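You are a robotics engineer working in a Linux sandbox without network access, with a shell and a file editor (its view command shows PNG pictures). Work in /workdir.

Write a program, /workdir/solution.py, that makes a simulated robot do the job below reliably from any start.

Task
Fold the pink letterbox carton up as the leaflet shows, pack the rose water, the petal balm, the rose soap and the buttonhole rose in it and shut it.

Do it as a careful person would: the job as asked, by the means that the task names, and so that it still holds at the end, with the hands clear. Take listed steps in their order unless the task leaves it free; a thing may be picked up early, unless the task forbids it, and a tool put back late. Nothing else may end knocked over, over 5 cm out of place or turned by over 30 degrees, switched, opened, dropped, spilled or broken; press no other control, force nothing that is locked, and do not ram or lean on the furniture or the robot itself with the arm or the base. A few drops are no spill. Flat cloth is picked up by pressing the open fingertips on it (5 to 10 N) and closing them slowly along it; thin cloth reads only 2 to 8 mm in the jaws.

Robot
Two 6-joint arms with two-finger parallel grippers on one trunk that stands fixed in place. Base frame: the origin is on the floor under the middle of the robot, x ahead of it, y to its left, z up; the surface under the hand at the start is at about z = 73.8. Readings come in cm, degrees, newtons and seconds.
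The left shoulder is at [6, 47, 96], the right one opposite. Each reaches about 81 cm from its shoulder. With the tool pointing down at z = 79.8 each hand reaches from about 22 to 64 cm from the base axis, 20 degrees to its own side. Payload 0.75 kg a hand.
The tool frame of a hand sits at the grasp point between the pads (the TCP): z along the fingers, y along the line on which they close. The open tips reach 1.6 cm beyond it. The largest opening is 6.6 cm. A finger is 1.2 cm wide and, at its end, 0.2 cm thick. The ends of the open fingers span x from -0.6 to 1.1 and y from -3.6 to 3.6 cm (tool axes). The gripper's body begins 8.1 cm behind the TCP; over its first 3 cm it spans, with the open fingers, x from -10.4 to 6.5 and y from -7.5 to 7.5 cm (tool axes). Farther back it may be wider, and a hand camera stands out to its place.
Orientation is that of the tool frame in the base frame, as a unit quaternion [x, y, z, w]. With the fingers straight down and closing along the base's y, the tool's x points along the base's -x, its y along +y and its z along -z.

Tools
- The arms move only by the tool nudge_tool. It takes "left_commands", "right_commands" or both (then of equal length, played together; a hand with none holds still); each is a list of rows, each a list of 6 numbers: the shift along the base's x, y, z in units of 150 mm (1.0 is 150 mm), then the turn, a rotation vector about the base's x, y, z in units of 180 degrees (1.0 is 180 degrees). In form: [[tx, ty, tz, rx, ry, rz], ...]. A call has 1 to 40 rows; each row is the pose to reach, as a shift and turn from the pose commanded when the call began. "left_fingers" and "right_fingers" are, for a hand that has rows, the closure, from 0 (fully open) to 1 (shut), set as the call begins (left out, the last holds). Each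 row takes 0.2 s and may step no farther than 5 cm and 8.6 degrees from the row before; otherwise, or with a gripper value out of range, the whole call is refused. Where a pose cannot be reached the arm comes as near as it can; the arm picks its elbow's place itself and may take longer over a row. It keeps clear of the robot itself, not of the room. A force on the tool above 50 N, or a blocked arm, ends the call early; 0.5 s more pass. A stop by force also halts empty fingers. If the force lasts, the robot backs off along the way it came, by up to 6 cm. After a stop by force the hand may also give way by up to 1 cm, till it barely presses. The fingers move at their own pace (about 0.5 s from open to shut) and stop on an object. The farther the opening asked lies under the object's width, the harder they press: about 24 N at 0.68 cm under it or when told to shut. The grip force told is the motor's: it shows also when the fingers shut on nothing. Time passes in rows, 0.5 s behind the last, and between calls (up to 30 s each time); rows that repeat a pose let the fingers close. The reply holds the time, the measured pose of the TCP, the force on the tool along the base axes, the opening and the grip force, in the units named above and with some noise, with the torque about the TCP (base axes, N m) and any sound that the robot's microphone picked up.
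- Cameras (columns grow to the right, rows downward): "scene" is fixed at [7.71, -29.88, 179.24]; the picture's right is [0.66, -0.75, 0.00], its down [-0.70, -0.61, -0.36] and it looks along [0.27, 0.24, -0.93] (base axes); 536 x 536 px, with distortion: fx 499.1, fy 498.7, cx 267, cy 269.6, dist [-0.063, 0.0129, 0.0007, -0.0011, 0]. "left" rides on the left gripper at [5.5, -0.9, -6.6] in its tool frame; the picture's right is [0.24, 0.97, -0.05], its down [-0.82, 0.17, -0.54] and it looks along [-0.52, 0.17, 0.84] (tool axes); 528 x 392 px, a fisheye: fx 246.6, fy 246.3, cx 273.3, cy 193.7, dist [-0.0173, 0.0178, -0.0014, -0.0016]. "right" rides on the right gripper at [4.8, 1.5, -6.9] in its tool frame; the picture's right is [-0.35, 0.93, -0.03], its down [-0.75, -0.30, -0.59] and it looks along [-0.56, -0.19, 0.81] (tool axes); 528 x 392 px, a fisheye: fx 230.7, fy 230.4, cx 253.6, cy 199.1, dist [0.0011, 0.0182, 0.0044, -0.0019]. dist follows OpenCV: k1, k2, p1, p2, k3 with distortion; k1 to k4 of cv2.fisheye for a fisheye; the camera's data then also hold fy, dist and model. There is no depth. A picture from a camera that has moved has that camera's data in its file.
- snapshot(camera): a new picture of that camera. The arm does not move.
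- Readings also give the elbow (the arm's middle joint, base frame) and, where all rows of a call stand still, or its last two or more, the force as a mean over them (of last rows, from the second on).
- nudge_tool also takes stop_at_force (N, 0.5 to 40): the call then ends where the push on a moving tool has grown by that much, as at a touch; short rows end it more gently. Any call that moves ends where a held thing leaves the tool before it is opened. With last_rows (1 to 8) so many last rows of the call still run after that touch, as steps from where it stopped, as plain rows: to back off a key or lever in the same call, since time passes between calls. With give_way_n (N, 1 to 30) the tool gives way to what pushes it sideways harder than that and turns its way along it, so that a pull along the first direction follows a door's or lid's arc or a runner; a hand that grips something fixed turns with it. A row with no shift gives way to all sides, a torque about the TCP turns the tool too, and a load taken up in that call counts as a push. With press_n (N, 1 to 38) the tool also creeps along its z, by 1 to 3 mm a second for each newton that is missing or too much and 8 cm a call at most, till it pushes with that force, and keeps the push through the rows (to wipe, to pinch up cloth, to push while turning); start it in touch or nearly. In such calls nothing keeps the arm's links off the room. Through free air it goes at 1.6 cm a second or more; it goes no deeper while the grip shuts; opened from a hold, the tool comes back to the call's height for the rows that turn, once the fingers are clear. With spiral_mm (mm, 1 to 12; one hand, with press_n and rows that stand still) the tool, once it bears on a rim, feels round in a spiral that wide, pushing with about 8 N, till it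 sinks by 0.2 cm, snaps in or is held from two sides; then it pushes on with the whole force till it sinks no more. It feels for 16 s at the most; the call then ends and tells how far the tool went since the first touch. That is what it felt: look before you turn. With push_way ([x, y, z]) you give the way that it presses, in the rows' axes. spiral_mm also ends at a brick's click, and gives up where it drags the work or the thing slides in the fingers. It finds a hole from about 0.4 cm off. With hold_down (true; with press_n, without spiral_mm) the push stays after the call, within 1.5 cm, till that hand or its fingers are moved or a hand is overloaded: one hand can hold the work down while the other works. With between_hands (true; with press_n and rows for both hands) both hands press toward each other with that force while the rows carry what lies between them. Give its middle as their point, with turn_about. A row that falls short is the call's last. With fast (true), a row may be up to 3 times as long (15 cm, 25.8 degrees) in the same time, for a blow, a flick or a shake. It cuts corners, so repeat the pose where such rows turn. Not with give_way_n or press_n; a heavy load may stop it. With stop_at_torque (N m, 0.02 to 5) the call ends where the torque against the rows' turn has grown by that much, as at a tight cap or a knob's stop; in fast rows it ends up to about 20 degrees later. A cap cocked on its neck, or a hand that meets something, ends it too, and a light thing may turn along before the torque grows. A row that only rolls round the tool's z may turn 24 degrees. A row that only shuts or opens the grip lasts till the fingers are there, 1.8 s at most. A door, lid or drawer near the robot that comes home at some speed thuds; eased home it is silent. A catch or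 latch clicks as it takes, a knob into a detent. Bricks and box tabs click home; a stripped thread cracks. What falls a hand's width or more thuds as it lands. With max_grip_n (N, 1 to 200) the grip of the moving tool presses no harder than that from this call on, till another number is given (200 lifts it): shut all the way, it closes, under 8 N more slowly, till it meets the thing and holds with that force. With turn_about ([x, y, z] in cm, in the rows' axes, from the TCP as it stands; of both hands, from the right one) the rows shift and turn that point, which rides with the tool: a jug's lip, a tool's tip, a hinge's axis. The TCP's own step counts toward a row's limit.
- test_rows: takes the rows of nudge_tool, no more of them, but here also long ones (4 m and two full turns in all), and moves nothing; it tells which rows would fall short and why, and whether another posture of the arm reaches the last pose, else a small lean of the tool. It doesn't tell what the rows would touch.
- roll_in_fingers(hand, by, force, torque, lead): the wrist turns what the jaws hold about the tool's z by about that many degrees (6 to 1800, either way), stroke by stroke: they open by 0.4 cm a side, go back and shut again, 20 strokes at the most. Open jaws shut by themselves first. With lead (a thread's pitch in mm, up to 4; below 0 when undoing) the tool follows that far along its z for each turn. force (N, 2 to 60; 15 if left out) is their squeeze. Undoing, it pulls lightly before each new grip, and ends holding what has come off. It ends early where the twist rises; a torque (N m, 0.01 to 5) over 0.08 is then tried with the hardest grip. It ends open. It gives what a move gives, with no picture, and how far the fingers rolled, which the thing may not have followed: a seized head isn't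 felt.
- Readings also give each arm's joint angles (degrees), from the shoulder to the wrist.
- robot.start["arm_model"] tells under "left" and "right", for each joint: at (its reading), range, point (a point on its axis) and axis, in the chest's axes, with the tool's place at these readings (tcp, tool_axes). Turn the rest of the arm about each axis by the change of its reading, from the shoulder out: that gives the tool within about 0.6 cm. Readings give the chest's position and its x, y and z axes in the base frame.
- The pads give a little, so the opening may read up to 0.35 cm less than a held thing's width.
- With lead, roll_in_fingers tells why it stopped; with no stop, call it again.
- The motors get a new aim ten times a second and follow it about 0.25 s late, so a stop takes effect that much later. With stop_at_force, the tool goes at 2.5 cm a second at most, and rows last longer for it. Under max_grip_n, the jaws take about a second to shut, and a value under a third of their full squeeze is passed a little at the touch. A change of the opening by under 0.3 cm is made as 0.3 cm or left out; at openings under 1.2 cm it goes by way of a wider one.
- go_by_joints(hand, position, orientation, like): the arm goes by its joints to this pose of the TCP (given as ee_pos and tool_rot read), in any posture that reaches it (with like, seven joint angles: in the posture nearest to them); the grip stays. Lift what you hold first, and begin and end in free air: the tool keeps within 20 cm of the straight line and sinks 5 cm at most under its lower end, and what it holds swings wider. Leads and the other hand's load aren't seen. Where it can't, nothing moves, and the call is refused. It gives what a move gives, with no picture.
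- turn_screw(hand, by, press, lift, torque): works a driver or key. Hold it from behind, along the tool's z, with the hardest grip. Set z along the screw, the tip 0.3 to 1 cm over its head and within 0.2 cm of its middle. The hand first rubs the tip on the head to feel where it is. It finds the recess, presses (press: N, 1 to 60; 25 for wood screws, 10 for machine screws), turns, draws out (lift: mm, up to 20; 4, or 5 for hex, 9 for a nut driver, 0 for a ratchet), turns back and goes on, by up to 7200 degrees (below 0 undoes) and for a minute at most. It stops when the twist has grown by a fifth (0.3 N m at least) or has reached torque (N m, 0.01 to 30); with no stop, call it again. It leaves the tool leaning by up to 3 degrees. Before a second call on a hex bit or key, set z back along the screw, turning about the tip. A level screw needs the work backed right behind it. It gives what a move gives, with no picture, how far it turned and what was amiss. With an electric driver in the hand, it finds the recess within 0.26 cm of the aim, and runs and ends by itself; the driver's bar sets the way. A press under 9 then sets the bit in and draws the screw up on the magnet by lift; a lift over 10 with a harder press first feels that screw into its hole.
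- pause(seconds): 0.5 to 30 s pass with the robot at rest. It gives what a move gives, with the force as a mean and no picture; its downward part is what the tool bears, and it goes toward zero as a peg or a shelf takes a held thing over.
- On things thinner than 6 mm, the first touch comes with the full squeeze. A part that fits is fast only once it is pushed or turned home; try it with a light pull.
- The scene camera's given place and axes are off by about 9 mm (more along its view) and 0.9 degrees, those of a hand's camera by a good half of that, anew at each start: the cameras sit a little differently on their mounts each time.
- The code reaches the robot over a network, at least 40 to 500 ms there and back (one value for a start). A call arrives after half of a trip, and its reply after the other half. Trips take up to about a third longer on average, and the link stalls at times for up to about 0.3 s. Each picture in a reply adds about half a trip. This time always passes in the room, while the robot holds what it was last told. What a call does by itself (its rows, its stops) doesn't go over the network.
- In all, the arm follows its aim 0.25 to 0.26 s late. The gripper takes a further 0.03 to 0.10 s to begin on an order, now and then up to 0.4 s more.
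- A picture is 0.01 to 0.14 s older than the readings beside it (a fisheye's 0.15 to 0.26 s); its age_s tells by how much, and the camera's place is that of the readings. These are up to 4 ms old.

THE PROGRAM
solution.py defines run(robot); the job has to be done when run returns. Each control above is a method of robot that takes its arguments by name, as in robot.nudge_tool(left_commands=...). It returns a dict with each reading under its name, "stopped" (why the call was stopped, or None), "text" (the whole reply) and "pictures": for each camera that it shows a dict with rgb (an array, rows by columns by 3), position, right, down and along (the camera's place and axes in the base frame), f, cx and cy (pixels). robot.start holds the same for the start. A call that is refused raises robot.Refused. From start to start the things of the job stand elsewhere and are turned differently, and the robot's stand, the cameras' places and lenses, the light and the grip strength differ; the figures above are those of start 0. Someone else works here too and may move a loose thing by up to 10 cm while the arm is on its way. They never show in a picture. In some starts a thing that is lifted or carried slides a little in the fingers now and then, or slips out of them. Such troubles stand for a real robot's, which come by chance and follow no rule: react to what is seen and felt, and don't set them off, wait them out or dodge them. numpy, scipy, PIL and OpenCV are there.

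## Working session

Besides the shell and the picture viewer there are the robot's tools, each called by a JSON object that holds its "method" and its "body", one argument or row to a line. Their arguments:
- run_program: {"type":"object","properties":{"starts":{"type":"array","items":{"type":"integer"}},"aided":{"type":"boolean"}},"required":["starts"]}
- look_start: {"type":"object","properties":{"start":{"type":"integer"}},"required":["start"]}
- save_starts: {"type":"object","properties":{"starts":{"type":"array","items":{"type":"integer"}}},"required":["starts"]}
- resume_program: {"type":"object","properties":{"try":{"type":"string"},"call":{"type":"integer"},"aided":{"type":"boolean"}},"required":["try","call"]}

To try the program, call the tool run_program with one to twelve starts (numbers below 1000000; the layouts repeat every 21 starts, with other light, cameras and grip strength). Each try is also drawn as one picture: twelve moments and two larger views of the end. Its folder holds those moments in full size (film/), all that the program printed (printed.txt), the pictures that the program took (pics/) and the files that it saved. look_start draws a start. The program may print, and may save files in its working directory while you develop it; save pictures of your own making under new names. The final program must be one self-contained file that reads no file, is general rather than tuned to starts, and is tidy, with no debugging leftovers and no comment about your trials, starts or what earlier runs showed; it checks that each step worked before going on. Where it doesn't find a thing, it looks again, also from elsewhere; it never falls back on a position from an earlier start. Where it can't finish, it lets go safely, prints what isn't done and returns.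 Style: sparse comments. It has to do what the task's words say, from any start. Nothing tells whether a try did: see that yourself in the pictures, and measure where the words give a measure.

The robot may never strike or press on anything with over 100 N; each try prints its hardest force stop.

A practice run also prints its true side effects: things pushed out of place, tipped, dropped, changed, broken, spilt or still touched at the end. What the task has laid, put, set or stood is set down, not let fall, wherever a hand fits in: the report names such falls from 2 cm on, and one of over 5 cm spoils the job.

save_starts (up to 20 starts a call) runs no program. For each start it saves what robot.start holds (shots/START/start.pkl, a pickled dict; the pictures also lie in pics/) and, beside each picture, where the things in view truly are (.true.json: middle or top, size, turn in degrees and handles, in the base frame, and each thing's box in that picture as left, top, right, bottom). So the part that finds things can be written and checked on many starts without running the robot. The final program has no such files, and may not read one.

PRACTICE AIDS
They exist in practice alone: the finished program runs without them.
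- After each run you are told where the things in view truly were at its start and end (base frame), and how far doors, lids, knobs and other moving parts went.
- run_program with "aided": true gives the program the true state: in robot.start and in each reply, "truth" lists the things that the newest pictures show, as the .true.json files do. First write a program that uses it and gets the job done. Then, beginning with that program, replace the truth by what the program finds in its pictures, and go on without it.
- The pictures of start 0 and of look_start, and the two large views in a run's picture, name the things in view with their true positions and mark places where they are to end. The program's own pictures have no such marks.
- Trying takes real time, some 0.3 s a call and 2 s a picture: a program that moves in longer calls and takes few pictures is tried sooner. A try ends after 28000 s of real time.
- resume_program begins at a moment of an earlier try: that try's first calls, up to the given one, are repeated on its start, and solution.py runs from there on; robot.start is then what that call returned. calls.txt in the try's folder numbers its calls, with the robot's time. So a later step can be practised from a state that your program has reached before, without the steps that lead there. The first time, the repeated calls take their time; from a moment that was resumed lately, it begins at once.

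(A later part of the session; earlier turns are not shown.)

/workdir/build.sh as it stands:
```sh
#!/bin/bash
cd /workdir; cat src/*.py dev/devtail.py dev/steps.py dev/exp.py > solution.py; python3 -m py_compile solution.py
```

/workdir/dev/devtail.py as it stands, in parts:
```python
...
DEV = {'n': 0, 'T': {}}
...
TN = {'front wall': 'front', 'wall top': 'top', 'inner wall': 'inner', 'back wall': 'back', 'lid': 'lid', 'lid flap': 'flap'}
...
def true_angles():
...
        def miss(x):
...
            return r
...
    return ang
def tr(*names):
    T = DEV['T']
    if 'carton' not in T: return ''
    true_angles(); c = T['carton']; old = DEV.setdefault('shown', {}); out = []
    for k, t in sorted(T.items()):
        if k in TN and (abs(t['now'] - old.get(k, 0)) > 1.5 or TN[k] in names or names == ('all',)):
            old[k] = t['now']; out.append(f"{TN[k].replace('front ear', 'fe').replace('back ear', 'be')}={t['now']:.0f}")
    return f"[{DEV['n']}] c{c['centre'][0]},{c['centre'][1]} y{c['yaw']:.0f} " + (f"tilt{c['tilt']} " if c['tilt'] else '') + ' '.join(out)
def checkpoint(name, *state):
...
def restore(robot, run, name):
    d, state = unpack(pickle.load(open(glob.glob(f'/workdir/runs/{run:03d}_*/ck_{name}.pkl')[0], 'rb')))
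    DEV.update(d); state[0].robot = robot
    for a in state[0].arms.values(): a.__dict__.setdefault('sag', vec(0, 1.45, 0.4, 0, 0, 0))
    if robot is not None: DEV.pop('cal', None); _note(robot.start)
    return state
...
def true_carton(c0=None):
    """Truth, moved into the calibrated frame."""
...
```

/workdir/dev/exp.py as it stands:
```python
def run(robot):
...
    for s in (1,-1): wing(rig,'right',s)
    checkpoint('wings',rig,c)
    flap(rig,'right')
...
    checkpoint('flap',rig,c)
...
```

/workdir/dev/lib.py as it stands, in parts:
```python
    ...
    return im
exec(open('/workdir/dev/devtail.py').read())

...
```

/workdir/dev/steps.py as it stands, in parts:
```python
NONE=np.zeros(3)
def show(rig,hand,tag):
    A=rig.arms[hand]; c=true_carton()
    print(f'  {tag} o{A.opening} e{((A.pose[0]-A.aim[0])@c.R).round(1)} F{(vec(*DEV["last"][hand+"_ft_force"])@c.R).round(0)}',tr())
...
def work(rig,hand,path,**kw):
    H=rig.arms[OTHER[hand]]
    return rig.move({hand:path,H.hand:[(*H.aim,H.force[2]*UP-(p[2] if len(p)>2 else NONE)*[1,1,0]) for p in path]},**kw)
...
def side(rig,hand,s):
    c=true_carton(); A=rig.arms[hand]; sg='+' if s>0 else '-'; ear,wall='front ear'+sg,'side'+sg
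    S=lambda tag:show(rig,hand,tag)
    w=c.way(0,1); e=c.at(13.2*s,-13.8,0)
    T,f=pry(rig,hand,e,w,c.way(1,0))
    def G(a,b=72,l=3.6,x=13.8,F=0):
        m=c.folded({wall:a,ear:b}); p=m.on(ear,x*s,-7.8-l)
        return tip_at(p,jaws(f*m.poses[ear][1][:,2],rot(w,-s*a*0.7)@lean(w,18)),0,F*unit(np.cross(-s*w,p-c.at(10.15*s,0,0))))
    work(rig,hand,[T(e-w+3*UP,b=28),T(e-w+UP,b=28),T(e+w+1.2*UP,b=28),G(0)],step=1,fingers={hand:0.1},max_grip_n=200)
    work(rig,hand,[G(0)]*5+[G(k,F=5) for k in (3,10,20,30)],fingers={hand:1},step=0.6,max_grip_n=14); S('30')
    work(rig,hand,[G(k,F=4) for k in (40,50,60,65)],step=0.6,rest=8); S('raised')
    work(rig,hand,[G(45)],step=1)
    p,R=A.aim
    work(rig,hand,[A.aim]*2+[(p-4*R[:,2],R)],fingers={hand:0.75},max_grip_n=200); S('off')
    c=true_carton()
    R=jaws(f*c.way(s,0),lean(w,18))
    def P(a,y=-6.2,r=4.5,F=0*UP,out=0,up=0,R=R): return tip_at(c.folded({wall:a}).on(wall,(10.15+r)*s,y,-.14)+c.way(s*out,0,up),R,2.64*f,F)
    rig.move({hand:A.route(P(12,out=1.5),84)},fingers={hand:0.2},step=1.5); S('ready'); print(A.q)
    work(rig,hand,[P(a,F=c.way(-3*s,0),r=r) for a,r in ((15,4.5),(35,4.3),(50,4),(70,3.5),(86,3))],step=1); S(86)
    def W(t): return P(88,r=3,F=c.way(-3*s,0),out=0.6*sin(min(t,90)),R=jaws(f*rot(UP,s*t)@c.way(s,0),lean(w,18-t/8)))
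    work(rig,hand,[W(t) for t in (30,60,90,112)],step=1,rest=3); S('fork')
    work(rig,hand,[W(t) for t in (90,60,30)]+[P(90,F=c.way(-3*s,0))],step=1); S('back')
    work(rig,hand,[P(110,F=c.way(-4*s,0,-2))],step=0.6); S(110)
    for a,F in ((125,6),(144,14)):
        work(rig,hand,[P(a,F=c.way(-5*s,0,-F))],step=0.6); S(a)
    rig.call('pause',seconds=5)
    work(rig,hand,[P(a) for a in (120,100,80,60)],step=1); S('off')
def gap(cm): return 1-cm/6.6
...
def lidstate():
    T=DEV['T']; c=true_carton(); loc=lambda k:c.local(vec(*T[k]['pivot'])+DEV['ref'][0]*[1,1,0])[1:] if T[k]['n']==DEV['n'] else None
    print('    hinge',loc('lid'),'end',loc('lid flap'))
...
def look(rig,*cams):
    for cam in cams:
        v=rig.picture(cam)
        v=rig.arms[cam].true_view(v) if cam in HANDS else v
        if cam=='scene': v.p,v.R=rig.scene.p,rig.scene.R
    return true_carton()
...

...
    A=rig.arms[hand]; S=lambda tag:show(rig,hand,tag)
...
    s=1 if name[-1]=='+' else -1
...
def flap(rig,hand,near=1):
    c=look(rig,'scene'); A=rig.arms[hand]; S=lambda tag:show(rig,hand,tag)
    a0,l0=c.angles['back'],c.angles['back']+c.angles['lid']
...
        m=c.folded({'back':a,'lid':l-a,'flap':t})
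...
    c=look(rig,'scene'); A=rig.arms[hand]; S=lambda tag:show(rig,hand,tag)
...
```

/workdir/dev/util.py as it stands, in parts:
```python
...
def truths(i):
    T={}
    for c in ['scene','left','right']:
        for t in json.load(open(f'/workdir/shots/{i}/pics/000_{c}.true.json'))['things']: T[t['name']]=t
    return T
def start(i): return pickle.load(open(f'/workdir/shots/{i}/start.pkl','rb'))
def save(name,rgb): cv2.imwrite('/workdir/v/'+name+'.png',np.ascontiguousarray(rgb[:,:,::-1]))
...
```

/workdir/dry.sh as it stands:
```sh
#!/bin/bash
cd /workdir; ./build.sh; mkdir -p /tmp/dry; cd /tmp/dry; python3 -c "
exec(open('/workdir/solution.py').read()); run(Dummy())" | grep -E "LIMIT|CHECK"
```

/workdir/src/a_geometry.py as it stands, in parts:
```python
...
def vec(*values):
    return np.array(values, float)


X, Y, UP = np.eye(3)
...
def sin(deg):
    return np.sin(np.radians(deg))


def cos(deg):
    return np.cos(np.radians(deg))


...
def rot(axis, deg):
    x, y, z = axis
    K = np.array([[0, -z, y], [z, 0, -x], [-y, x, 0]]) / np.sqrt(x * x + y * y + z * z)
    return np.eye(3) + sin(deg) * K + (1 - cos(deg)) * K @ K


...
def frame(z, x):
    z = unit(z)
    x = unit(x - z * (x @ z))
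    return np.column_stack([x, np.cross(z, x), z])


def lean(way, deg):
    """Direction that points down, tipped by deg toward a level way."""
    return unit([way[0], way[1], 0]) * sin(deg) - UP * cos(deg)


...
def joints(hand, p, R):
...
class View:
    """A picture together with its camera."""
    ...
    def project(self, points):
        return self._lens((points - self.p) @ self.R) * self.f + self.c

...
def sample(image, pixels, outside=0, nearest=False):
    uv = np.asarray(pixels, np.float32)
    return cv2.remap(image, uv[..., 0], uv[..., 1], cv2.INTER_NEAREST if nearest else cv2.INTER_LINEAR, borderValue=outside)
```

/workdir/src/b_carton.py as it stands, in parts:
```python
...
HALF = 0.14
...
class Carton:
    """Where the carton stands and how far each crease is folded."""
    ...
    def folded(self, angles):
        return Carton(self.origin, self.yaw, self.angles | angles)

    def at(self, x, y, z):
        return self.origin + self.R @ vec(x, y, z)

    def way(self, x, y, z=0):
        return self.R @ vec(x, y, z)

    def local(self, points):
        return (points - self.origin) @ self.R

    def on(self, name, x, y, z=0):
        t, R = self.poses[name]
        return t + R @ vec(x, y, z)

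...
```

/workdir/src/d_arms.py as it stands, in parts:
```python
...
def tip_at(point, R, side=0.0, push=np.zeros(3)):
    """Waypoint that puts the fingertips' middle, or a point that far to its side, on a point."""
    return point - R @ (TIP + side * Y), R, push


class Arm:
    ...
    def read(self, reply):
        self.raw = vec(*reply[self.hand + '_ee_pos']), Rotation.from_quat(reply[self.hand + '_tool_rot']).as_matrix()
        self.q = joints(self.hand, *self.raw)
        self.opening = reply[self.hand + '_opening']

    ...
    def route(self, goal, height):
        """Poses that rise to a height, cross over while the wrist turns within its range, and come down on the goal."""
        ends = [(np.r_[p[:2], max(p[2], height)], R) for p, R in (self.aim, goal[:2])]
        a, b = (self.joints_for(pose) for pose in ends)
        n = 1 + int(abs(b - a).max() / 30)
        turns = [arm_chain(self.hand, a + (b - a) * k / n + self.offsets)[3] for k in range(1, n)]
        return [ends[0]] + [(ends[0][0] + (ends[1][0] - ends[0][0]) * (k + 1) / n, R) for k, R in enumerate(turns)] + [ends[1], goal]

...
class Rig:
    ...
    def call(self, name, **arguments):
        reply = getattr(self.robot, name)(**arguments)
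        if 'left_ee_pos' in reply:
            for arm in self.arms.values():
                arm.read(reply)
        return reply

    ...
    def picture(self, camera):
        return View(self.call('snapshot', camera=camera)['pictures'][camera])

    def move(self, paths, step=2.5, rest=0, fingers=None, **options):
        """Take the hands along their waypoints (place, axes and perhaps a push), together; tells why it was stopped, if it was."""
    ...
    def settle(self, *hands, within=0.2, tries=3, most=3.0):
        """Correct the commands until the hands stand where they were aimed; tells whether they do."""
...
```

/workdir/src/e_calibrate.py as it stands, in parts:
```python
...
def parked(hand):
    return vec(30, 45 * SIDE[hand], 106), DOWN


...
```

```bash
cd /workdir
python3 - <<'EOF'
s=open('/workdir/dev/devtail.py').read()
s=s.replace("""    return {TN[k]: t['now'] for k, t in DEV['T'].items() if k in TN}
""","""    T = DEV['T']; ang = {TN[k]: t['now'] for k, t in T.items() if k in TN}
    n = max(t['n'] for k, t in T.items() if k in TN); fresh = {TN[k]: t for k, t in T.items() if k in TN and t['n'] == n}
    if not ('back' in fresh and 'lid' in fresh):
        ct = T['carton']; c = Carton(vec(*ct['centre']) - HALF * UP, ct['yaw'])
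        pts = [(y, c.local(vec(*fresh[k]['pivot']))[1:]) for k, y in (('lid', 0), ('flap', 15.25), ('wing+', 7.6), ('wing-', 7.6)) if k in fresh]
        def miss(x):
            r = [(x[i] - ang[k]) * (1 if k in fresh else 0.004) for i, k in enumerate(('back', 'lid'))]
            for y, p in pts: r += [8.15 + 5.3 * cos(x[0]) + y * cos(x.sum()) - p[0], HALF + 5.3 * sin(x[0]) + y * sin(x.sum()) - p[1]]
            return r
        ang['back'], ang['lid'] = least_squares(miss, [ang['back'], ang['lid'] + 5]).x
        T['back wall']['now'], T['lid']['now'] = ang['back'], ang['lid']
    return ang
""").replace("    c = T['carton']; old","    true_angles(); c = T['carton']; old")
open('/workdir/dev/devtail.py','w').write(s)
s=open('/workdir/dev/steps.py').read()
s=s[:s.index('def tuck(')]
s=s.replace("S=lambda tag:(show(rig,hand,tag),lidstate())","S=lambda tag:show(rig,hand,tag)")
s+='''
def wing(rig,hand,s,near=1):
    A=rig.arms[hand]; S=lambda tag:show(rig,hand,tag)
    c=look(rig,'scene'); t,R=c.poses['lid']
    def W(b,r=3.1,back=0):
        out=vec(s*cos(b),0,sin(b)); tilt=6+b/10
        return tip_at(t+R@(vec(9.7*s,25.1+back,0)+r*out),R@frame(-cos(tilt)*Y-sin(tilt)*out,s*near*out))
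    rig.move({hand:A.route(W(0,3.6,8),0)+[W(0,3.6,5),W(0)]},fingers={hand:0},step=2); S('at')
    rig.move({hand:[W(0)]*4+[W(b) for b in range(25,126,25)]},fingers={hand:1},step=1,rest=10); S('125')
    rig.move({hand:[W(100),W(75)]},step=1)
    rig.move({hand:[W(75),W(70,3.6,8)]},fingers={hand:gap(2)}); S('off')
def flatten(rig,hand,name,near=1,enter=True):
    c=true_carton().folded({'back':0,'lid':0}); A=rig.arms[hand]; S=lambda tag:show(rig,hand,tag)
    s=1 if name[-1]=='+' else -1
    o,u,cam=(c.at(0,28.7,HALF),c.way(0,1),c.way(near,0)) if name=='flap' else (c.at(9.7*s,22.5,HALF),c.way(s,0),c.way(0,1))
    def F(a,h,P=0,up=0):
        R=frame(lean(u,np.degrees(np.arcsin((h-.6)/6))),cam)
        return tip_at(o+a*u+(h+up)*UP,R,3*np.sign(R[:,1]@u),-P*UP)
    arc=lambda b,P=0:F(3.2*cos(b),3.2*sin(b)+.2,P)
    if enter: rig.move({hand:A.route(F(3.3,3,0,7),0)+[F(3.3,3)]},fingers={hand:gap(6)},step=1.5); S('in')
    rig.move({hand:[arc(b) for b in (70,90,110,130,150)[0 if enter else 2:]]+[arc(172,4)]},fingers={hand:gap(6)},step=.7,rest=20); S('flat')
    rig.move({hand:[arc(140),arc(110),arc(85),F(1,3,0,9)]},step=1.5); S('off')
def flap(rig,hand,near=1):
    c=look(rig,'scene'); A=rig.arms[hand]; S=lambda tag:show(rig,hand,tag)
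    a0,l0=c.angles['back'],c.angles['back']+c.angles['lid']
    def G(a,l,t,d=2.7):
        m=c.folded({'back':a,'lid':l-a,'flap':t})
        return tip_at(m.on('flap',0,28.7+d),frame(-m.poses['flap'][1][:,1],c.way(near,0)))
    rig.move({hand:A.route(G(a0,l0,0,8),0)+[G(a0,l0,0)]},fingers={hand:0},step=2); S('at')
    rig.move({hand:[A.aim]*4+[G(18,38,18),G(3,15,45),G(0,3,75),G(0,1,115)]},fingers={hand:1},step=1); S('115')
    flatten(rig,hand,'flap',near,False)
def raise_back(rig,hand,near=1):
    c=look(rig,'scene'); A=rig.arms[hand]; S=lambda tag:show(rig,hand,tag)
    w=c.way(0,-1); RR=lambda b:frame(lean(w,b),c.way(near,0))
    T=lambda y,z,b=48,F=NONE:tip_at(c.at(0,y,z),RR(b),0,F)
    L=lambda l,r:T(13.45+r*cos(l),.4+r*sin(l))
    rig.move({hand:A.route(T(31.5,2),c.origin[2]+12)+[T(31,.5),L(0,14.3)]},fingers={hand:1},step=1.5); S('under')
    rig.move({hand:[L(20,14),L(45,13),L(70,10),L(82,6),T(15.3,2),T(14.6,.25,45),T(13,.25,45)]},step=1); S('lid up')
    B=lambda a,b,F=0:tip_at(c.folded({'back':a}).on('back',0,8.15+4.3,-.3),RR(b),0,F*w)
    work(rig,hand,[B(20,45,1),B(45,48,2),B(70,52,3),B(88,55,4)],step=.6,rest=10); S('wall up')
    work(rig,hand,[B(60,52),B(35,48),T(17,3),T(24,6)],step=1); S('off')
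def shut(rig,fore,hand,near=1):
    c=look(rig,'scene'); A=rig.arms[hand]; H=rig.arms[fore]; S=lambda tag:show(rig,hand,tag)
    w=c.way(0,-1); RR=lambda b:frame(lean(w,b),c.way(near,0)); f=np.sign(RR(0)[:,1]@w)
    stop=lambda y:tip_at(c.at(0,y,3.5),RR(-50))
    rig.move({fore:H.route(stop(-11),c.origin[2]+9)+[stop(-8.6)]},fingers={fore:1},step=2)
    B=lambda a,b,F=0,o=0,D=0:tip_at(c.folded({'back':a}).on('back',0,8.15+4.2,-.3),RR(b),-f*o/2,F*w-D*UP)
    rig.move({hand:[tip_at(c.at(0,17,3),RR(48)),B(30,48)]},step=1.5,fingers={hand:1}); S('behind')
    work(rig,hand,[B(45,48,1),B(70,55,3),B(90,60,4)],step=.6); S('wall up')
    for o in (2.2,4.4,6.6):
        work(rig,hand,[B(90,60,4,o)],step=1.2,fingers={hand:gap(o)}); S(o)
    for b in (40,25,12):
        work(rig,hand,[B(90,b,4,6.6)],step=.5); S(b)
    work(rig,hand,[B(90,10,4,6.6,12)],step=.5,rest=5); S('pressed')
    rig.picture('scene'); rig.picture(fore)
    work(rig,hand,[B(90,14,0,6.6),B(70,30,0,6.6),tip_at(c.at(0,18,16),RR(30))],step=1); S('off')
    rig.call('pause',seconds=3); rig.picture('scene'); S('end')
'''
open('/workdir/dev/steps.py','w').write(s)
open('/workdir/dev/exp.py','w').write('''def run(robot):
    rig,c=restore(robot,59,'lifted')
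    for s in (1,-1): wing(rig,'right',s)
    checkpoint('wings',rig,c)
    flap(rig,'right')
    for n in ('wing-','wing+'): flatten(rig,'right',n)
    checkpoint('flap',rig,c)
    raise_back(rig,'right')
    checkpoint('back',rig,c)
    shut(rig,'left','right')
''')
EOF
./dry.sh
```

```text
CHECKPOINT wings call 153
CHECKPOINT flap call 163
CHECKPOINT back call 167
```

{"method": "resume_program", "body": {
  "try": "059_start14",
  "call": 143,
  "aided": true
}}

```text
start 14: the program ran to its end; ended at 523 s after 44 calls; force stops 0; side effects: giftbox front is still touched; picture: runs/060_start14/film.png
truly, at the start (base frame, cm): pink letterbox carton middle [42.5, 0.4, 74.3], turned -178.0 degrees; rose water middle [43.6, 39.8, 75.5], turned 146.0 degrees; pink letterbox carton inside top [42.5, 0.3, 74.5], turned -178.0 degrees; petal balm middle [62.7, 25.8, 75.4], turned -16.0 degrees; rose soap middle [39.6, -45.1, 75.3], turned 66.0 degrees; buttonhole rose middle [39.2, -37.1, 76.2], turned 78.0 degrees; pink letterbox carton right front ear middle [29.3, 10.7, 74.3], turned to -0.0 degrees (shut 90.0, open 0.0); pink letterbox carton front wall middle [42.1, 11.2, 74.3], turned to -0.0 degrees (shut 90.0, open 0.0); pink letterbox carton wall top middle [42.0, 14.2, 74.3], turned to -0.0 degrees (shut 90.0, open 0.0); pink letterbox carton right side middle [29.7, 0.0, 74.3], turned to 0.0 degrees (shut 90.0, open 0.0); pink letterbox carton inner wall middle [41.9, 17.2, 74.3], turned to -0.0 degrees (shut 90.0, open 0.0); pink letterbox carton right back ear middle [30.1, -10.8, 74.3], turned to 0.0 degrees (shut 90.0, open 0.0); pink letterbox carton right lid wing middle [31.5, -21.4, 74.3], turned to 0.0 degrees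 (shut 90.0, open 0.0); pink letterbox carton back wall middle [42.9, -10.4, 74.3], turned to -0.0 degrees (shut 90.0, open 0.0); pink letterbox carton lid middle [43.2, -20.7, 74.3], turned to 0.0 degrees (shut 90.0, open 0.0); pink letterbox carton left front ear middle [54.9, 11.6, 74.3], turned to -0.0 degrees (shut 90.0, open 0.0)
truly, at the end (base frame, cm): pink letterbox carton middle [41.2, 2.6, 74.3], turned 170.0 degrees; rose water middle [43.6, 39.8, 75.5], turned 146.0 degrees; pink letterbox carton inside top [41.1, 2.4, 74.5], turned 170.0 degrees; petal balm middle [62.7, 25.8, 75.4], turned -16.0 degrees; rose soap middle [39.6, -45.1, 75.3], turned 66.0 degrees; buttonhole rose middle [39.6, -35.1, 76.2], turned 69.0 degrees; pink letterbox carton front wall middle [42.6, 10.6, 77.0], turned to 89.5 degrees (shut 90.0, open 0.0); pink letterbox carton inner wall middle [42.5, 9.9, 77.1], turned to 98.6 degrees (shut 90.0, open 0.0); pink letterbox carton wall top middle [42.5, 10.3, 79.7], turned to 80.5 degrees (shut 90.0, open 0.0); pink letterbox carton lid flap middle [38.9, -10.0, 93.3], turned to 95.7 degrees (shut 90.0, open 0.0); pink letterbox carton lid middle [38.8, -10.7, 85.6], turned to 32.5 degrees (shut 90.0, open 0.0); pink letterbox carton left lid wing middle [48.5, -10.4, 86.4], turned to 96.9 degrees (shut 90.0, open 0.0); pink letterbox carton left side middle [51.2, 0.8, 77.0], turned to 88.9 degrees (shut 90.0, open 0.0); pink letterbox carton right lid wing middle [29.7, -7.1, 86.4], turned to 93.2 degrees (shut 90.0, open 0.0); pink letterbox carton right side middle [31.2, 4.3, 77.0], turned to 89.6 degrees (shut 90.0, open 0.0); pink letterbox carton left back ear middle [47.0, -6.4, 77.0], turned to 90.9 degrees (shut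 90.0, open 0.0)
truly, parts that move: pink letterbox carton right front ear turns from 90 (shut) to 0 (open) degrees: -0 at the start, -0 to -0 on the way, -0 at the end; pink letterbox carton front wall turns from 90 (shut) to 0 (open) degrees: -0 at the start, -0 to 90.5 on the way, 89.5 at the end; pink letterbox carton wall top turns from 90 (shut) to 0 (open) degrees: -0 at the start, -0 to 80.5 on the way, 80.5 at the end; pink letterbox carton right side turns from 90 (shut) to 0 (open) degrees: 0 at the start, 0 to 89.9 on the way, 89.6 at the end; pink letterbox carton inner wall turns from 90 (shut) to 0 (open) degrees: -0 at the start, -0 to 105.4 on the way, 98.6 at the end; pink letterbox carton right back ear turns from 90 (shut) to 0 (open) degrees: 0 at the start, -22.4 to 151 on the way, 88.6 at the end; pink letterbox carton right lid wing turns from 90 (shut) to 0 (open) degrees: 0 at the start, 0 to 162.5 on the way, 93.2 at the end; pink letterbox carton back wall turns from 90 (shut) to 0 (open) degrees: -0 at the start, -0.1 to 90.5 on the way, 45.8 at the end
 [145] c42.7,1.5 y168 lid=23
  125 o0.19 e[ 0.1 -0.2  0.1] F[ 5.  5. -1.] [147] c42.7,1.5 y168 back=33 lid=28 wing+=124
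  off o1.97 e[0.  0.1 0.6] F[-2. -5. -1.] [149] c42.7,1.6 y168 back=37 lid=23 wing+=67
  at o6.58 e[-0.   0.1 -0.1] F[-2. -1.  3.] [151] c42.7,1.6 y168 
  125 o0.19 e[ 0.1 -0.1 -0.1] F[ -9. -11.  -4.] [153] c42.6,1.5 y168 wing-=125 lid=25
  off o1.97 e[-0.  -0.   0.1] F[ 1.  0. -5.] [155] c42.6,1.6 y168 wing-=75 lid=23
CHECKPOINT wings call 155
  at o6.6 e[-0.   0.1  0.1] F[-1. -1.  4.] [157] c42.6,1.6 y168 
  115 o0.19 e[-0.1  0.1  0.1] F[ 5. 10.  2.] [158] c42.7,1.6 y168 back=0 lid=2 flap=114
  flat o6.0 e[-0.2  0.1  0.3] F[-6. -6. -0.] [159] c42.7,1.6 y168 wing-=68 lid=-0 flap=167
  off o6.0 e[ 0.  -0.1  0.3] F[-4. -7. -3.] [160] c42.7,1.6 y168 lid=6 flap=96
  in o6.0 e[-0.1  0.   0.1] F[-1. -2.  4.] [161] c42.7,1.6 y168 lid=3
  flat o6.0 e[-0.3 -0.2  0.1] F[4. 4. 4.] [162] c42.7,1.6 y168 wing-=168 lid=-0
  off o6.0 e[-0.2 -0.   0.3] F[ 0. -0. -5.] [163] c42.7,1.6 y168 wing-=97 lid=6
  in o6.0 e[-0.2 -0.   0.2] F[-3. -2.  2.] [164] c42.7,1.6 y168 lid=3
  flat o6.0 e[-0.1 -0.3  0.4] F[-5. -5.  0.] [165] c42.8,1.7 y169 lid=0 wing+=162
  off o6.0 e[-0.1 -0.1  0.3] F[ 1.  1. -6.] [166] c42.8,1.7 y169 lid=6 wing+=93
CHECKPOINT flap call 166
  under o0.0 e[-0.5  0.5  0.1] F[ 7. 12. 10.] [168] c42.8,1.7 y169 
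  lid up o0.0 e[-0.1  0.   0.1] F[5. 7. 4.] [169] c42.9,1.8 y169 back=34 lid=46
  wall up o0.0 e[ 0.  -0.1 -0. ] F[4. 9. 3.] [170] c42.9,1.8 y169 back=86 lid=31 be+=89
  off o0.0 e[-0.3 -0.2  0.4] F[-5. -3. -7.] [171] c42.9,1.8 y169 back=40 be+=87
CHECKPOINT back call 171
  behind o0.0 e[-0.2 -0.   0.2] F[5. 5. 4.] [174] c42.0,2.1 y171 back=46 lid=34
  wall up o0.0 e[-0.  -0.1  0.1] F[3. 8. 4.] [175] c42.0,1.3 y169 tilt17 back=43 front=90 lid=32
  2.2 o2.16 e[-0.3  0.2  0.1] F[ 2. 11. -4.] [176] c42.4,1.8 y169 tilt24 
  4.4 o4.44 e[ 0.1 -0.4  0.5] F[ 2.  3. -4.] [177] c41.8,1.1 y169 tilt38 inner=99
  6.6 o6.6 e[ 0.2 -0.4  0.3] F[ 0.  3. -6.] [178] c41.7,1.3 y169 tilt46 
  40 o6.6 e[ 0.2 -0.4  0.3] F[5. 8. 2.] [179] c41.5,1.8 y168 tilt55 
  25 o6.58 e[-0.3 -0.3  0.8] F[ 4. 13.  5.] [180] c41.7,2.6 y168 tilt62 back=74 be+=89
  12 o6.58 e[-1.  -0.4  2. ] F[ 3. 18. 14.] [181] c42.2,4.0 y168 tilt68 back=90 flap=104
  pressed o6.6 e[-1.   0.1  1.3] F[ 5. 24. 19.] [182] c42.3,4.4 y169 tilt66 flap=101
  off o6.6 e[-0.  -0.   0.4] F[-7. -7. -2.] [185] c41.2,2.6 y170 back=46
  end o6.6 e[-0.   0.   0.4] F[-6. -5. -2.] [187] c41.2,2.6 y170 flap=96
```

View /workdir/runs/060_start14/film.png

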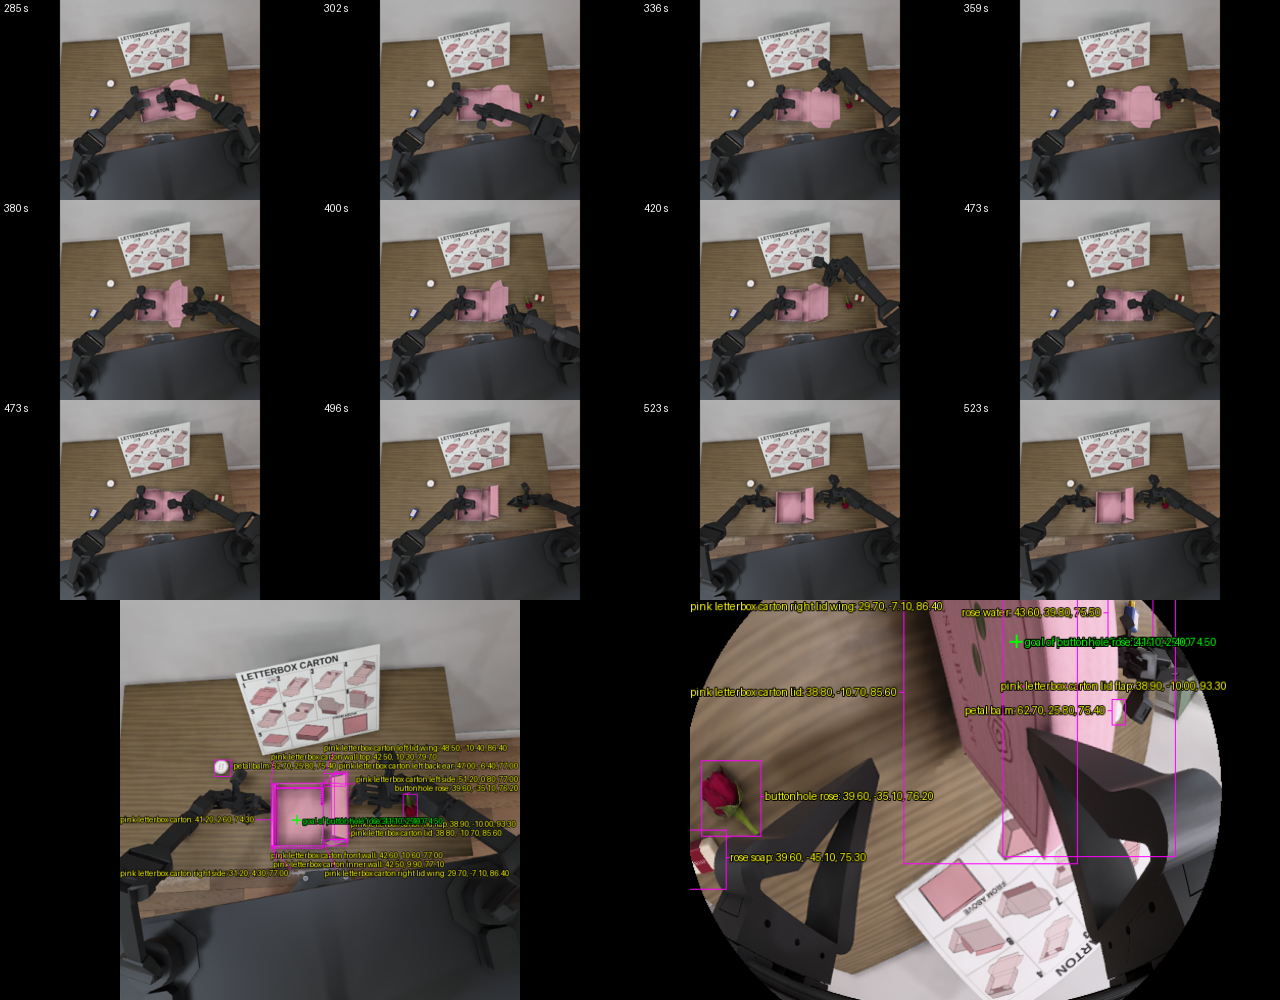

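```bash
cd /workdir
python3 - <<'EOF'
s=open('/workdir/dev/steps.py').read()
s=s[:s.index('def raise_back(')].replace("arc(172,4)","arc(173,10)")
s+='''
def shut(rig,fore,hand,near=1):
    c=look(rig,'scene'); A=rig.arms[hand]; H=rig.arms[fore]; S=lambda tag:show(rig,hand,tag)
    w=c.way(0,-1); RR=lambda b:frame(lean(w,b),c.way(near,0)); f=np.sign(RR(0)[:,1]@w)
    T=lambda y,z,b=48,F=NONE:tip_at(c.at(0,y,z),RR(b),0,F)
    rig.move({fore:[(*H.aim,3*UP)]+H.route(T(-7.8,7,0),c.origin[2]+9)+[T(-7.8,3,0)]},fingers={fore:gap(3)},step=1.5)
    rig.move({fore:[H.aim]*3},fingers={fore:1}); show(rig,fore,'pinch')
    c=true_carton()
    L=lambda l,r:T(13.45+r*cos(l),.4+r*sin(l))
    rig.move({hand:A.route(T(31,2,40),c.origin[2]+12)+[T(30.5,.5,40),L(0,14.3)]},fingers={hand:1},step=1.5); S('under')
    rig.move({hand:[L(20,14),L(45,13),L(70,10),L(82,6),T(15.3,2),T(14.6,.25,45),T(13,.25,45)]},step=1); S('lid up')
    B=lambda a,b,F=0,o=0,D=0:tip_at(c.folded({'back':a}).on('back',0,8.15+4.2,-.3),RR(b),-f*o/2,F*w-D*UP)
    work(rig,hand,[B(20,45,1),B(45,48,2),B(72,55,3)],step=.6); S('wall 72')
    stop=lambda b,o,F=3:tip_at(c.at(0,-8.35,3.4),RR(-b),f*o/2,-F*w)
    rig.move({fore:[stop(0,1),stop(8,3),stop(58,3)]},fingers={fore:gap(3)},step=.6); show(rig,fore,'stop')
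    work(rig,hand,[B(90,60,4)],step=.6); S('wall up')
    checkpoint('stop',rig,c)
    for o in (2.2,4.4,6.6):
        work(rig,hand,[B(90,60,4,o)],step=1.2,fingers={hand:gap(o)}); S(o)
    for b in (40,32,24):
        work(rig,hand,[B(90,b,4,6.6)],step=.5); S(b)
    rig.move({fore:[stop(55,2),stop(52,0)]},fingers={fore:1},step=.6); show(rig,fore,'stop')
    work(rig,hand,[B(90,12,4,6.6)],step=.5); S(12)
    work(rig,hand,[B(90,10,4,6.6,12)],step=.5,rest=5); S('pressed')
    rig.picture('scene'); rig.picture(fore)
    checkpoint('pressed',rig,c)
    work(rig,hand,[B(90,14,0,6.6),B(70,30,0,6.6),tip_at(c.at(0,18,16),RR(30))],step=1); S('off')
    rig.call('pause',seconds=3); rig.picture('scene'); S('end')
'''
open('/workdir/dev/steps.py','w').write(s)
open('/workdir/dev/exp.py','w').write('''def run(robot):
    rig,c=restore(robot,60,'flap')
    shut(rig,'left','right')
''')
EOF
./dry.sh
```

```text
CHECKPOINT stop call 173
CHECKPOINT pressed call 182
```

{"method": "resume_program", "body": {
  "try": "060_start14",
  "call": 166,
  "aided": true
}}

```text
start 14: the program ran to its end; ended at 492 s after 5 calls; force stops 1, the hardest at 50 N; side effects: giftbox front is still touched; giftbox inner is still touched; giftbox lid is still touched; picture: runs/061_start14/film.png
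truly, at the start (base frame, cm): pink letterbox carton middle [42.5, 0.4, 74.3], turned -178.0 degrees; rose water middle [43.6, 39.8, 75.5], turned 146.0 degrees; pink letterbox carton inside top [42.5, 0.3, 74.5], turned -178.0 degrees; petal balm middle [62.7, 25.8, 75.4], turned -16.0 degrees; rose soap middle [39.6, -45.1, 75.3], turned 66.0 degrees; buttonhole rose middle [39.2, -37.1, 76.2], turned 78.0 degrees; pink letterbox carton right front ear middle [29.3, 10.7, 74.3], turned to -0.0 degrees (shut 90.0, open 0.0); pink letterbox carton front wall middle [42.1, 11.2, 74.3], turned to -0.0 degrees (shut 90.0, open 0.0); pink letterbox carton wall top middle [42.0, 14.2, 74.3], turned to -0.0 degrees (shut 90.0, open 0.0); pink letterbox carton right side middle [29.7, 0.0, 74.3], turned to 0.0 degrees (shut 90.0, open 0.0); pink letterbox carton inner wall middle [41.9, 17.2, 74.3], turned to -0.0 degrees (shut 90.0, open 0.0); pink letterbox carton right back ear middle [30.1, -10.8, 74.3], turned to 0.0 degrees (shut 90.0, open 0.0); pink letterbox carton right lid wing middle [31.5, -21.4, 74.3], turned to 0.0 degrees (shut 90.0, open 0.0); pink letterbox carton back wall middle [42.9, -10.4, 74.3], turned to -0.0 degrees (shut 90.0, open 0.0); pink letterbox carton lid middle [43.2, -20.7, 74.3], turned to 0.0 degrees (shut 90.0, open 0.0); pink letterbox carton left front ear middle [54.9, 11.6, 74.3], turned to -0.0 degrees (shut 90.0, open 0.0)
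truly, at the end (base frame, cm): pink letterbox carton middle [44.1, 3.0, 74.3], turned 170.0 degrees; rose water middle [43.6, 39.8, 75.5], turned 146.0 degrees; pink letterbox carton inside top [44.1, 2.8, 74.5], turned 170.0 degrees; petal balm middle [62.7, 25.8, 75.4], turned -16.0 degrees; rose soap middle [39.6, -45.1, 75.3], turned 66.0 degrees; buttonhole rose middle [39.6, -33.7, 76.8], turned -76.0 degrees; pink letterbox carton wall top middle [45.4, 10.7, 79.7], turned to 80.7 degrees (shut 90.0, open 0.0); pink letterbox carton inner wall middle [45.4, 10.4, 77.1], turned to 99.8 degrees (shut 90.0, open 0.0); pink letterbox carton lid middle [41.6, -12.0, 84.1], turned to 44.3 degrees (shut 90.0, open 0.0); pink letterbox carton back wall middle [42.4, -7.4, 75.6], turned to 27.8 degrees (shut 90.0, open 0.0); pink letterbox carton left back ear middle [50.0, -5.9, 77.1], turned to 91.0 degrees (shut 90.0, open 0.0); pink letterbox carton right back ear middle [35.6, -3.7, 77.0], turned to 86.4 degrees (shut 90.0, open 0.0); pink letterbox carton left lid wing middle [51.2, -11.8, 85.1], turned to 97.0 degrees (shut 90.0, open 0.0); pink letterbox carton right lid wing middle [32.4, -8.6, 85.1], turned to 93.3 degrees (shut 90.0, open 0.0); pink letterbox carton left side middle [54.2, 1.3, 77.0], turned to 88.9 degrees (shut 90.0, open 0.0); pink letterbox carton right side middle [34.1, 4.7, 77.0], turned to 89.6 degrees (shut 90.0, open 0.0)
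truly, parts that move: pink letterbox carton right front ear turns from 90 (shut) to 0 (open) degrees: -0 at the start, -0 to 89.7 on the way, 89.7 at the end; pink letterbox carton front wall turns from 90 (shut) to 0 (open) degrees: -0 at the start, -0 to -0 on the way, -0 at the end; pink letterbox carton wall top turns from 90 (shut) to 0 (open) degrees: -0 at the start, -0 to 80.7 on the way, 80.7 at the end; pink letterbox carton right side turns from 90 (shut) to 0 (open) degrees: 0 at the start, 0 to 89.7 on the way, 89.6 at the end; pink letterbox carton inner wall turns from 90 (shut) to 0 (open) degrees: -0 at the start, -0 to 99.8 on the way, 99.8 at the end; pink letterbox carton right back ear turns from 90 (shut) to 0 (open) degrees: 0 at the start, 0 to 86.8 on the way, 86.4 at the end; pink letterbox carton right lid wing turns from 90 (shut) to 0 (open) degrees: 0 at the start, 0 to 162.5 on the way, 93.3 at the end; pink letterbox carton back wall turns from 90 (shut) to 0 (open) degrees: -0 at the start, -0 to 39.8 on the way, 27.8 at the end
  pinch o0.84 e[ 0.  -0.1 -0.1] F[2. 0. 4.] [169] c42.8,1.7 y169 back=2
  under o0.0 e[-1.1  0.3  1.4] F[15. 19. 39.] [170] c43.0,2.0 y169 lid=7
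  !! 171 {'stopped in row 31 (right hand)': 'the force on the tool passed its limit at 50 N (the readings are from after the stop); the commanded pose is now the measured one'}
STOP [171] c44.1,3.0 y170 back=28 lid=44
```

```bash
cd /workdir
cat dev/util.py | head -40; python3 -c "
import sys; sys.path.insert(0,'dev'); from lib import *
ims=[]
for i in (0,1,4,5,6,7,13,15,16,19,20,11):
    v=View(start(i)['pictures']['scene'])
    T=truths(i); T=T if isinstance(T,dict) else {t['name']:t for t in T}
    t=T['buttonhole rose']; print(i,t['centre'],t['size'],t['yaw'],t['tilt'],t['foot_top_z'],t.get('handles'))
    c=vec(*t['centre']); u=rot(UP,t['yaw']-90)@X; w=np.cross(UP,u)
    a,b=np.meshgrid(np.arange(-6,12,.06),np.arange(-4,4,.06))
    im=sample(v.rgb,v.project(c+a[...,None]*u-b[...,None]*w)).astype(np.uint8)
    for k in range(-4,11,2): cv2.circle(im,(int((k+6)/.06),10 if k else 67),2,(0,255,255),-1)
    ims.append(im)
save('roses',np.vstack([np.hstack(ims[k:k+3]) for k in range(0,12,3)]))
"; ls -t v | head -2
```

```text
import numpy as np, cv2, json, pickle, glob, os
from scipy.spatial.transform import Rotation as Rot
np.set_printoptions(precision=2, suppress=True, linewidth=170)
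def loadpic(path):
    d=json.load(open(path[:-4]+'.json'))
    for k in('position','right','down','along','dist'): d[k]=np.array(d[k],float)
    d['rgb']=cv2.imread(path)[:,:,::-1].copy()
    return d
def proj(pic,P):
    R=np.array([pic['right'],pic['down'],pic['along']])
    c=(P-pic['position'])@R.T
    d=pic['dist']
    if pic['model']=='fisheye':
        r=np.hypot(c[...,0],c[...,1])+1e-9; t=np.arctan2(r,c[...,2]); t2=t*t
        s=t*(1+t2*(d[0]+t2*(d[1]+t2*(d[2]+t2*d[3]))))/r
        x,y=c[...,0]*s,c[...,1]*s
    else:
        a,b=c[...,0]/c[...,2],c[...,1]/c[...,2]; r2=a*a+b*b
        k=1+r2*(d[0]+r2*(d[1]+r2*d[4]))
        x=a*k+2*d[2]*a*b+d[3]*(r2+2*a*a); y=b*k+d[2]*(r2+2*b*b)+2*d[3]*a*b
    return np.stack([pic['f']*x+pic['cx'],pic['fy']*y+pic['cy']],-1)
def truths(i):
    T={}
    for c in ['scene','left','right']:
        for t in json.load(open(f'/workdir/shots/{i}/pics/000_{c}.true.json'))['things']: T[t['name']]=t
    return T
def start(i): return pickle.load(open(f'/workdir/shots/{i}/start.pkl','rb'))
def save(name,rgb): cv2.imwrite('/workdir/v/'+name+'.png',np.ascontiguousarray(rgb[:,:,::-1]))
def grid(ims,n):
    h=max(i.shape[0] for i in ims); w=max(i.shape[1] for i in ims)
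    ims=[np.pad(i,((0,h-i.shape[0]),(0,w-i.shape[1]),(0,0))) for i in ims]
    while len(ims)%n: ims.append(np.zeros_like(ims[0]))
    return np.vstack([np.hstack(ims[k:k+n]) for k in range(0,len(ims),n)])
def lastrun(k=-1): return sorted(glob.glob('/workdir/runs/*'),key=lambda s:int(os.path.basename(s).split('_')[0]))[k]
0 [46.5, -42.0, 76.5] [4.0, 11.8, 4.2] -131.0 22 [72.4, 80.7] None
1 [59.8, -15.8, 76.8] [3.9, 11.2, 4.4] -38.0 77 [73.7, 80.0] None
4 [50.9, -31.4, 77.5] [4.2, 12.1, 4.0] -83.0 21 [73.6, 81.5] None
5 [68.0, -11.1, 77.6] [3.9, 11.4, 4.0] -90.0 22 [73.6, 81.6] None
6 [40.9, -50.9, 77.4] [3.9, 11.4, 3.9] -90.0 22 [73.5, 81.3] None
7 [54.8, -52.4, 77.1] [3.8, 10.9, 3.9] -68.0 22 [73.2, 80.9] None
13 [57.6, -31.2, 77.6] [4.1, 11.8, 4.3] -117.0 23 [73.4, 81.8] None
15 [48.0, -44.7, 76.7] [4.2, 12.2, 4.5] -100.0 23 [72.2, 81.1] None
16 [55.3, -29.5, 76.2] [4.1, 11.9, 4.4] -62.0 23 [71.8, 80.5] None
19 [49.1, -33.3, 77.6] [4.0, 11.7, 4.1] -67.0 22 [73.5, 81.6] None
20 [57.3, -35.6, 76.6] [3.8, 11.1, 4.3] 78.0 105 [74.0, 79.2] None
11 [56.3, -36.1, 75.4] [3.7, 10.7, 4.4] 105.0 131 [72.3, 78.6] None
roses.png
rect.png
```

View /workdir/v/roses.png

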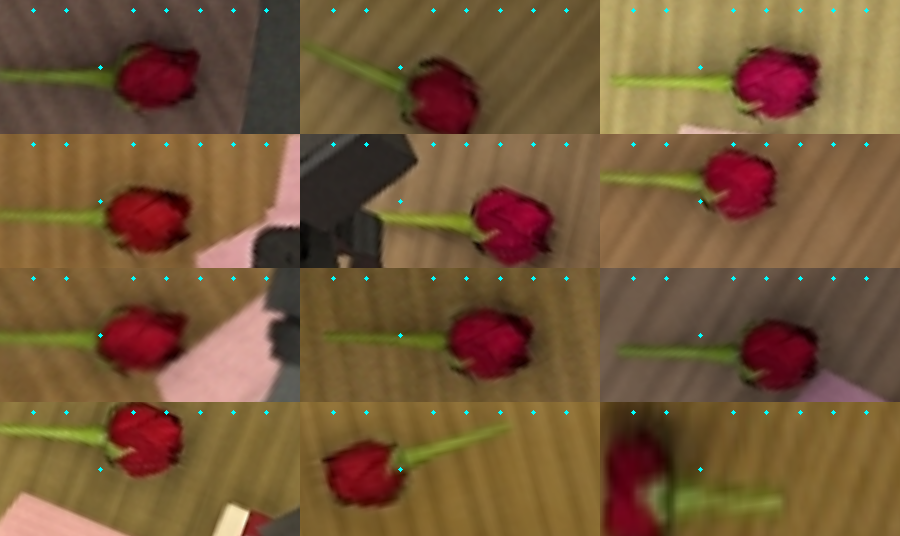

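```bash
cd /workdir
cat >> dev/steps.py <<'EOF'
GIFTS={'rose water':((5.4,-1.9),90,12),'rose soap':((-5.2,-2.4),90,10),'petal balm':((0.2,-1.8),0,12),'buttonhole rose':((-0.5,4),0,6)}
def pack(rig,name):
    rig.picture('scene'); t=DEV['T'][name]; c=true_carton()
    p=vec(*t['centre'])+DEV['ref'][0]; p[2]=c.origin[2]+.6
    hand='left' if p[1]>c.origin[1] else 'right'; A=rig.arms[hand]; S=lambda tag:show(rig,hand,tag)
    spot,along,force=GIFTS[name]; rose=name=='buttonhole rose'
    a=t['yaw']-90*rose; b=c.yaw+along; q=c.at(*spot,1.0)
    RR=lambda a:frame(-UP,rot(UP,a)@X)
    turns=[(a+i,b+j) for i in (0,180) for j in (0,180) if i==j or not rose]
    a,b=min(turns,key=lambda ab:max(abs(joints(hand,p,RR(ab[0]))[5]),abs(joints(hand,q,RR(ab[1]))[5])))
    rig.move({hand:A.route(tip_at(p+7*UP,RR(a)),p[2]+14)},fingers={hand:gap(3.5 if rose else 6.6)},step=4,max_grip_n=200); rig.settle(hand)
    rig.picture(hand)
    rig.move({hand:tip_at(p,RR(a))},step=1.2); S('at')
    rig.move({hand:[A.aim]*8},fingers={hand:1},max_grip_n=force); S('grip'); w=A.opening
    rig.move({hand:A.route(tip_at(q+7*UP,RR(b)),p[2]+12)},step=2.5); S('over'); rig.settle(hand)
    rig.picture(hand)
    rig.move({hand:tip_at(q,RR(b))},step=1); S('down')
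    rig.move({hand:[A.aim]*3+[tip_at(q+11*UP,RR(b))]},fingers={hand:gap(w+1)},step=1.5,max_grip_n=200); S('up')
    rig.picture(hand); t=DEV['T'][name]; print(name,true_carton().local(vec(*t['centre'])+DEV['ref'][0]*[1,1,0]),t['yaw']-c.yaw,t['tilt'])
    return hand
def park(rig,*hands):
    for hand in hands:
        A=rig.arms[hand]
        rig.move({hand:[A.aim]+A.route(parked(hand),92)},step=4)
EOF
cat > dev/exp.py <<'EOF'
def run(robot):
    rig,c=restore(robot,60,'flap')
    park(rig,'right')
    pack(rig,'rose water'); park(rig,'left')
    pack(rig,'rose soap'); pack(rig,'buttonhole rose'); park(rig,'right')
    pack(rig,'petal balm')
    checkpoint('packed',rig,c)
    shut(rig,'left','right')
EOF
./dry.sh
```

```text
  LIMIT 188 right reach 60.6 lo [  1.   6.  15.  -3.  37. -63.] hi [ 47.  72. 125.  -3.  99. -30.]
  LIMIT 189 right reach 60.6 lo [ 53.  72.  14.  -3.  99. -24.] hi [ 53.  72.  14.  -3.  99. -24.]
  LIMIT 190 right reach 60.6 lo [ 53.  72.  14.  -2.  99. -24.] hi [ 53.  72.  14.  -2.  99. -24.]
  LIMIT 191 right reach 60.6 lo [ 53.  72.  14.  -0.  99. -24.] hi [ 53.  72.  14.  -0.  99. -24.]
  LIMIT 192 right reach 60.6 lo [ 53.  73.  14.  -0.  92. -24.] hi [ 53.  78.  14.  -0.  98. -24.]
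  LIMIT 193 right reach 60.6 lo [ 53.  66.  14.  -0.  92. -24.] hi [ 53.  78.  14.  -0. 102. -24.]
  LIMIT 194 right reach 60.6 lo [ 19.   8.  14.  -0.  52. -24.] hi [ 53.  65. 115.  -0. 104.  34.]
  LIMIT 206 right reach 59.6 lo [  54.   56.   32.   -0.   79. -113.] hi [  54.   64.   41.   -0.   95. -113.]
  LIMIT 207 right reach 60.4 lo [   7.  -22.   20.   -0.   83. -113.] hi [ 54.  60. 110.  -0. 104.  10.]
  LIMIT 209 left reach 60.6 lo [-22. -28.  15.  -1.  79. -10.] hi [ -7.  67. 115.  -1. 103.  -6.]
  LIMIT 210 left reach 60.6 lo [-16.  71.  13.  -1.  96.   0.] hi [-16.  71.  13.  -1.  96.   0.]
  LIMIT 211 left reach 60.6 lo [-16.  71.  13.  -4.  96.   0.] hi [-16.  71.  13.  -4.  96.   0.]
  LIMIT 212 left reach 60.6 lo [-16.  71.  13.  -7.  96.   1.] hi [-16.  71.  13.  -7.  96.   1.]
  LIMIT 213 left reach 60.6 lo [-16.  72.  13.  -7.  89.   1.] hi [-16.  78.  13.  -7.  94.   1.]
  LIMIT 214 left reach 60.6 lo [-16.  78.  13.  -7.  89.   1.] hi [-16.  78.  13.  -7.  89.   1.]
  LIMIT 215 left reach 60.6 lo [-46.  50.  13.  -7.  81. -35.] hi [-16.  73.  46.  -7.  99.   1.]
CHECKPOINT packed call 220
CHECKPOINT stop call 227
CHECKPOINT pressed call 236
```

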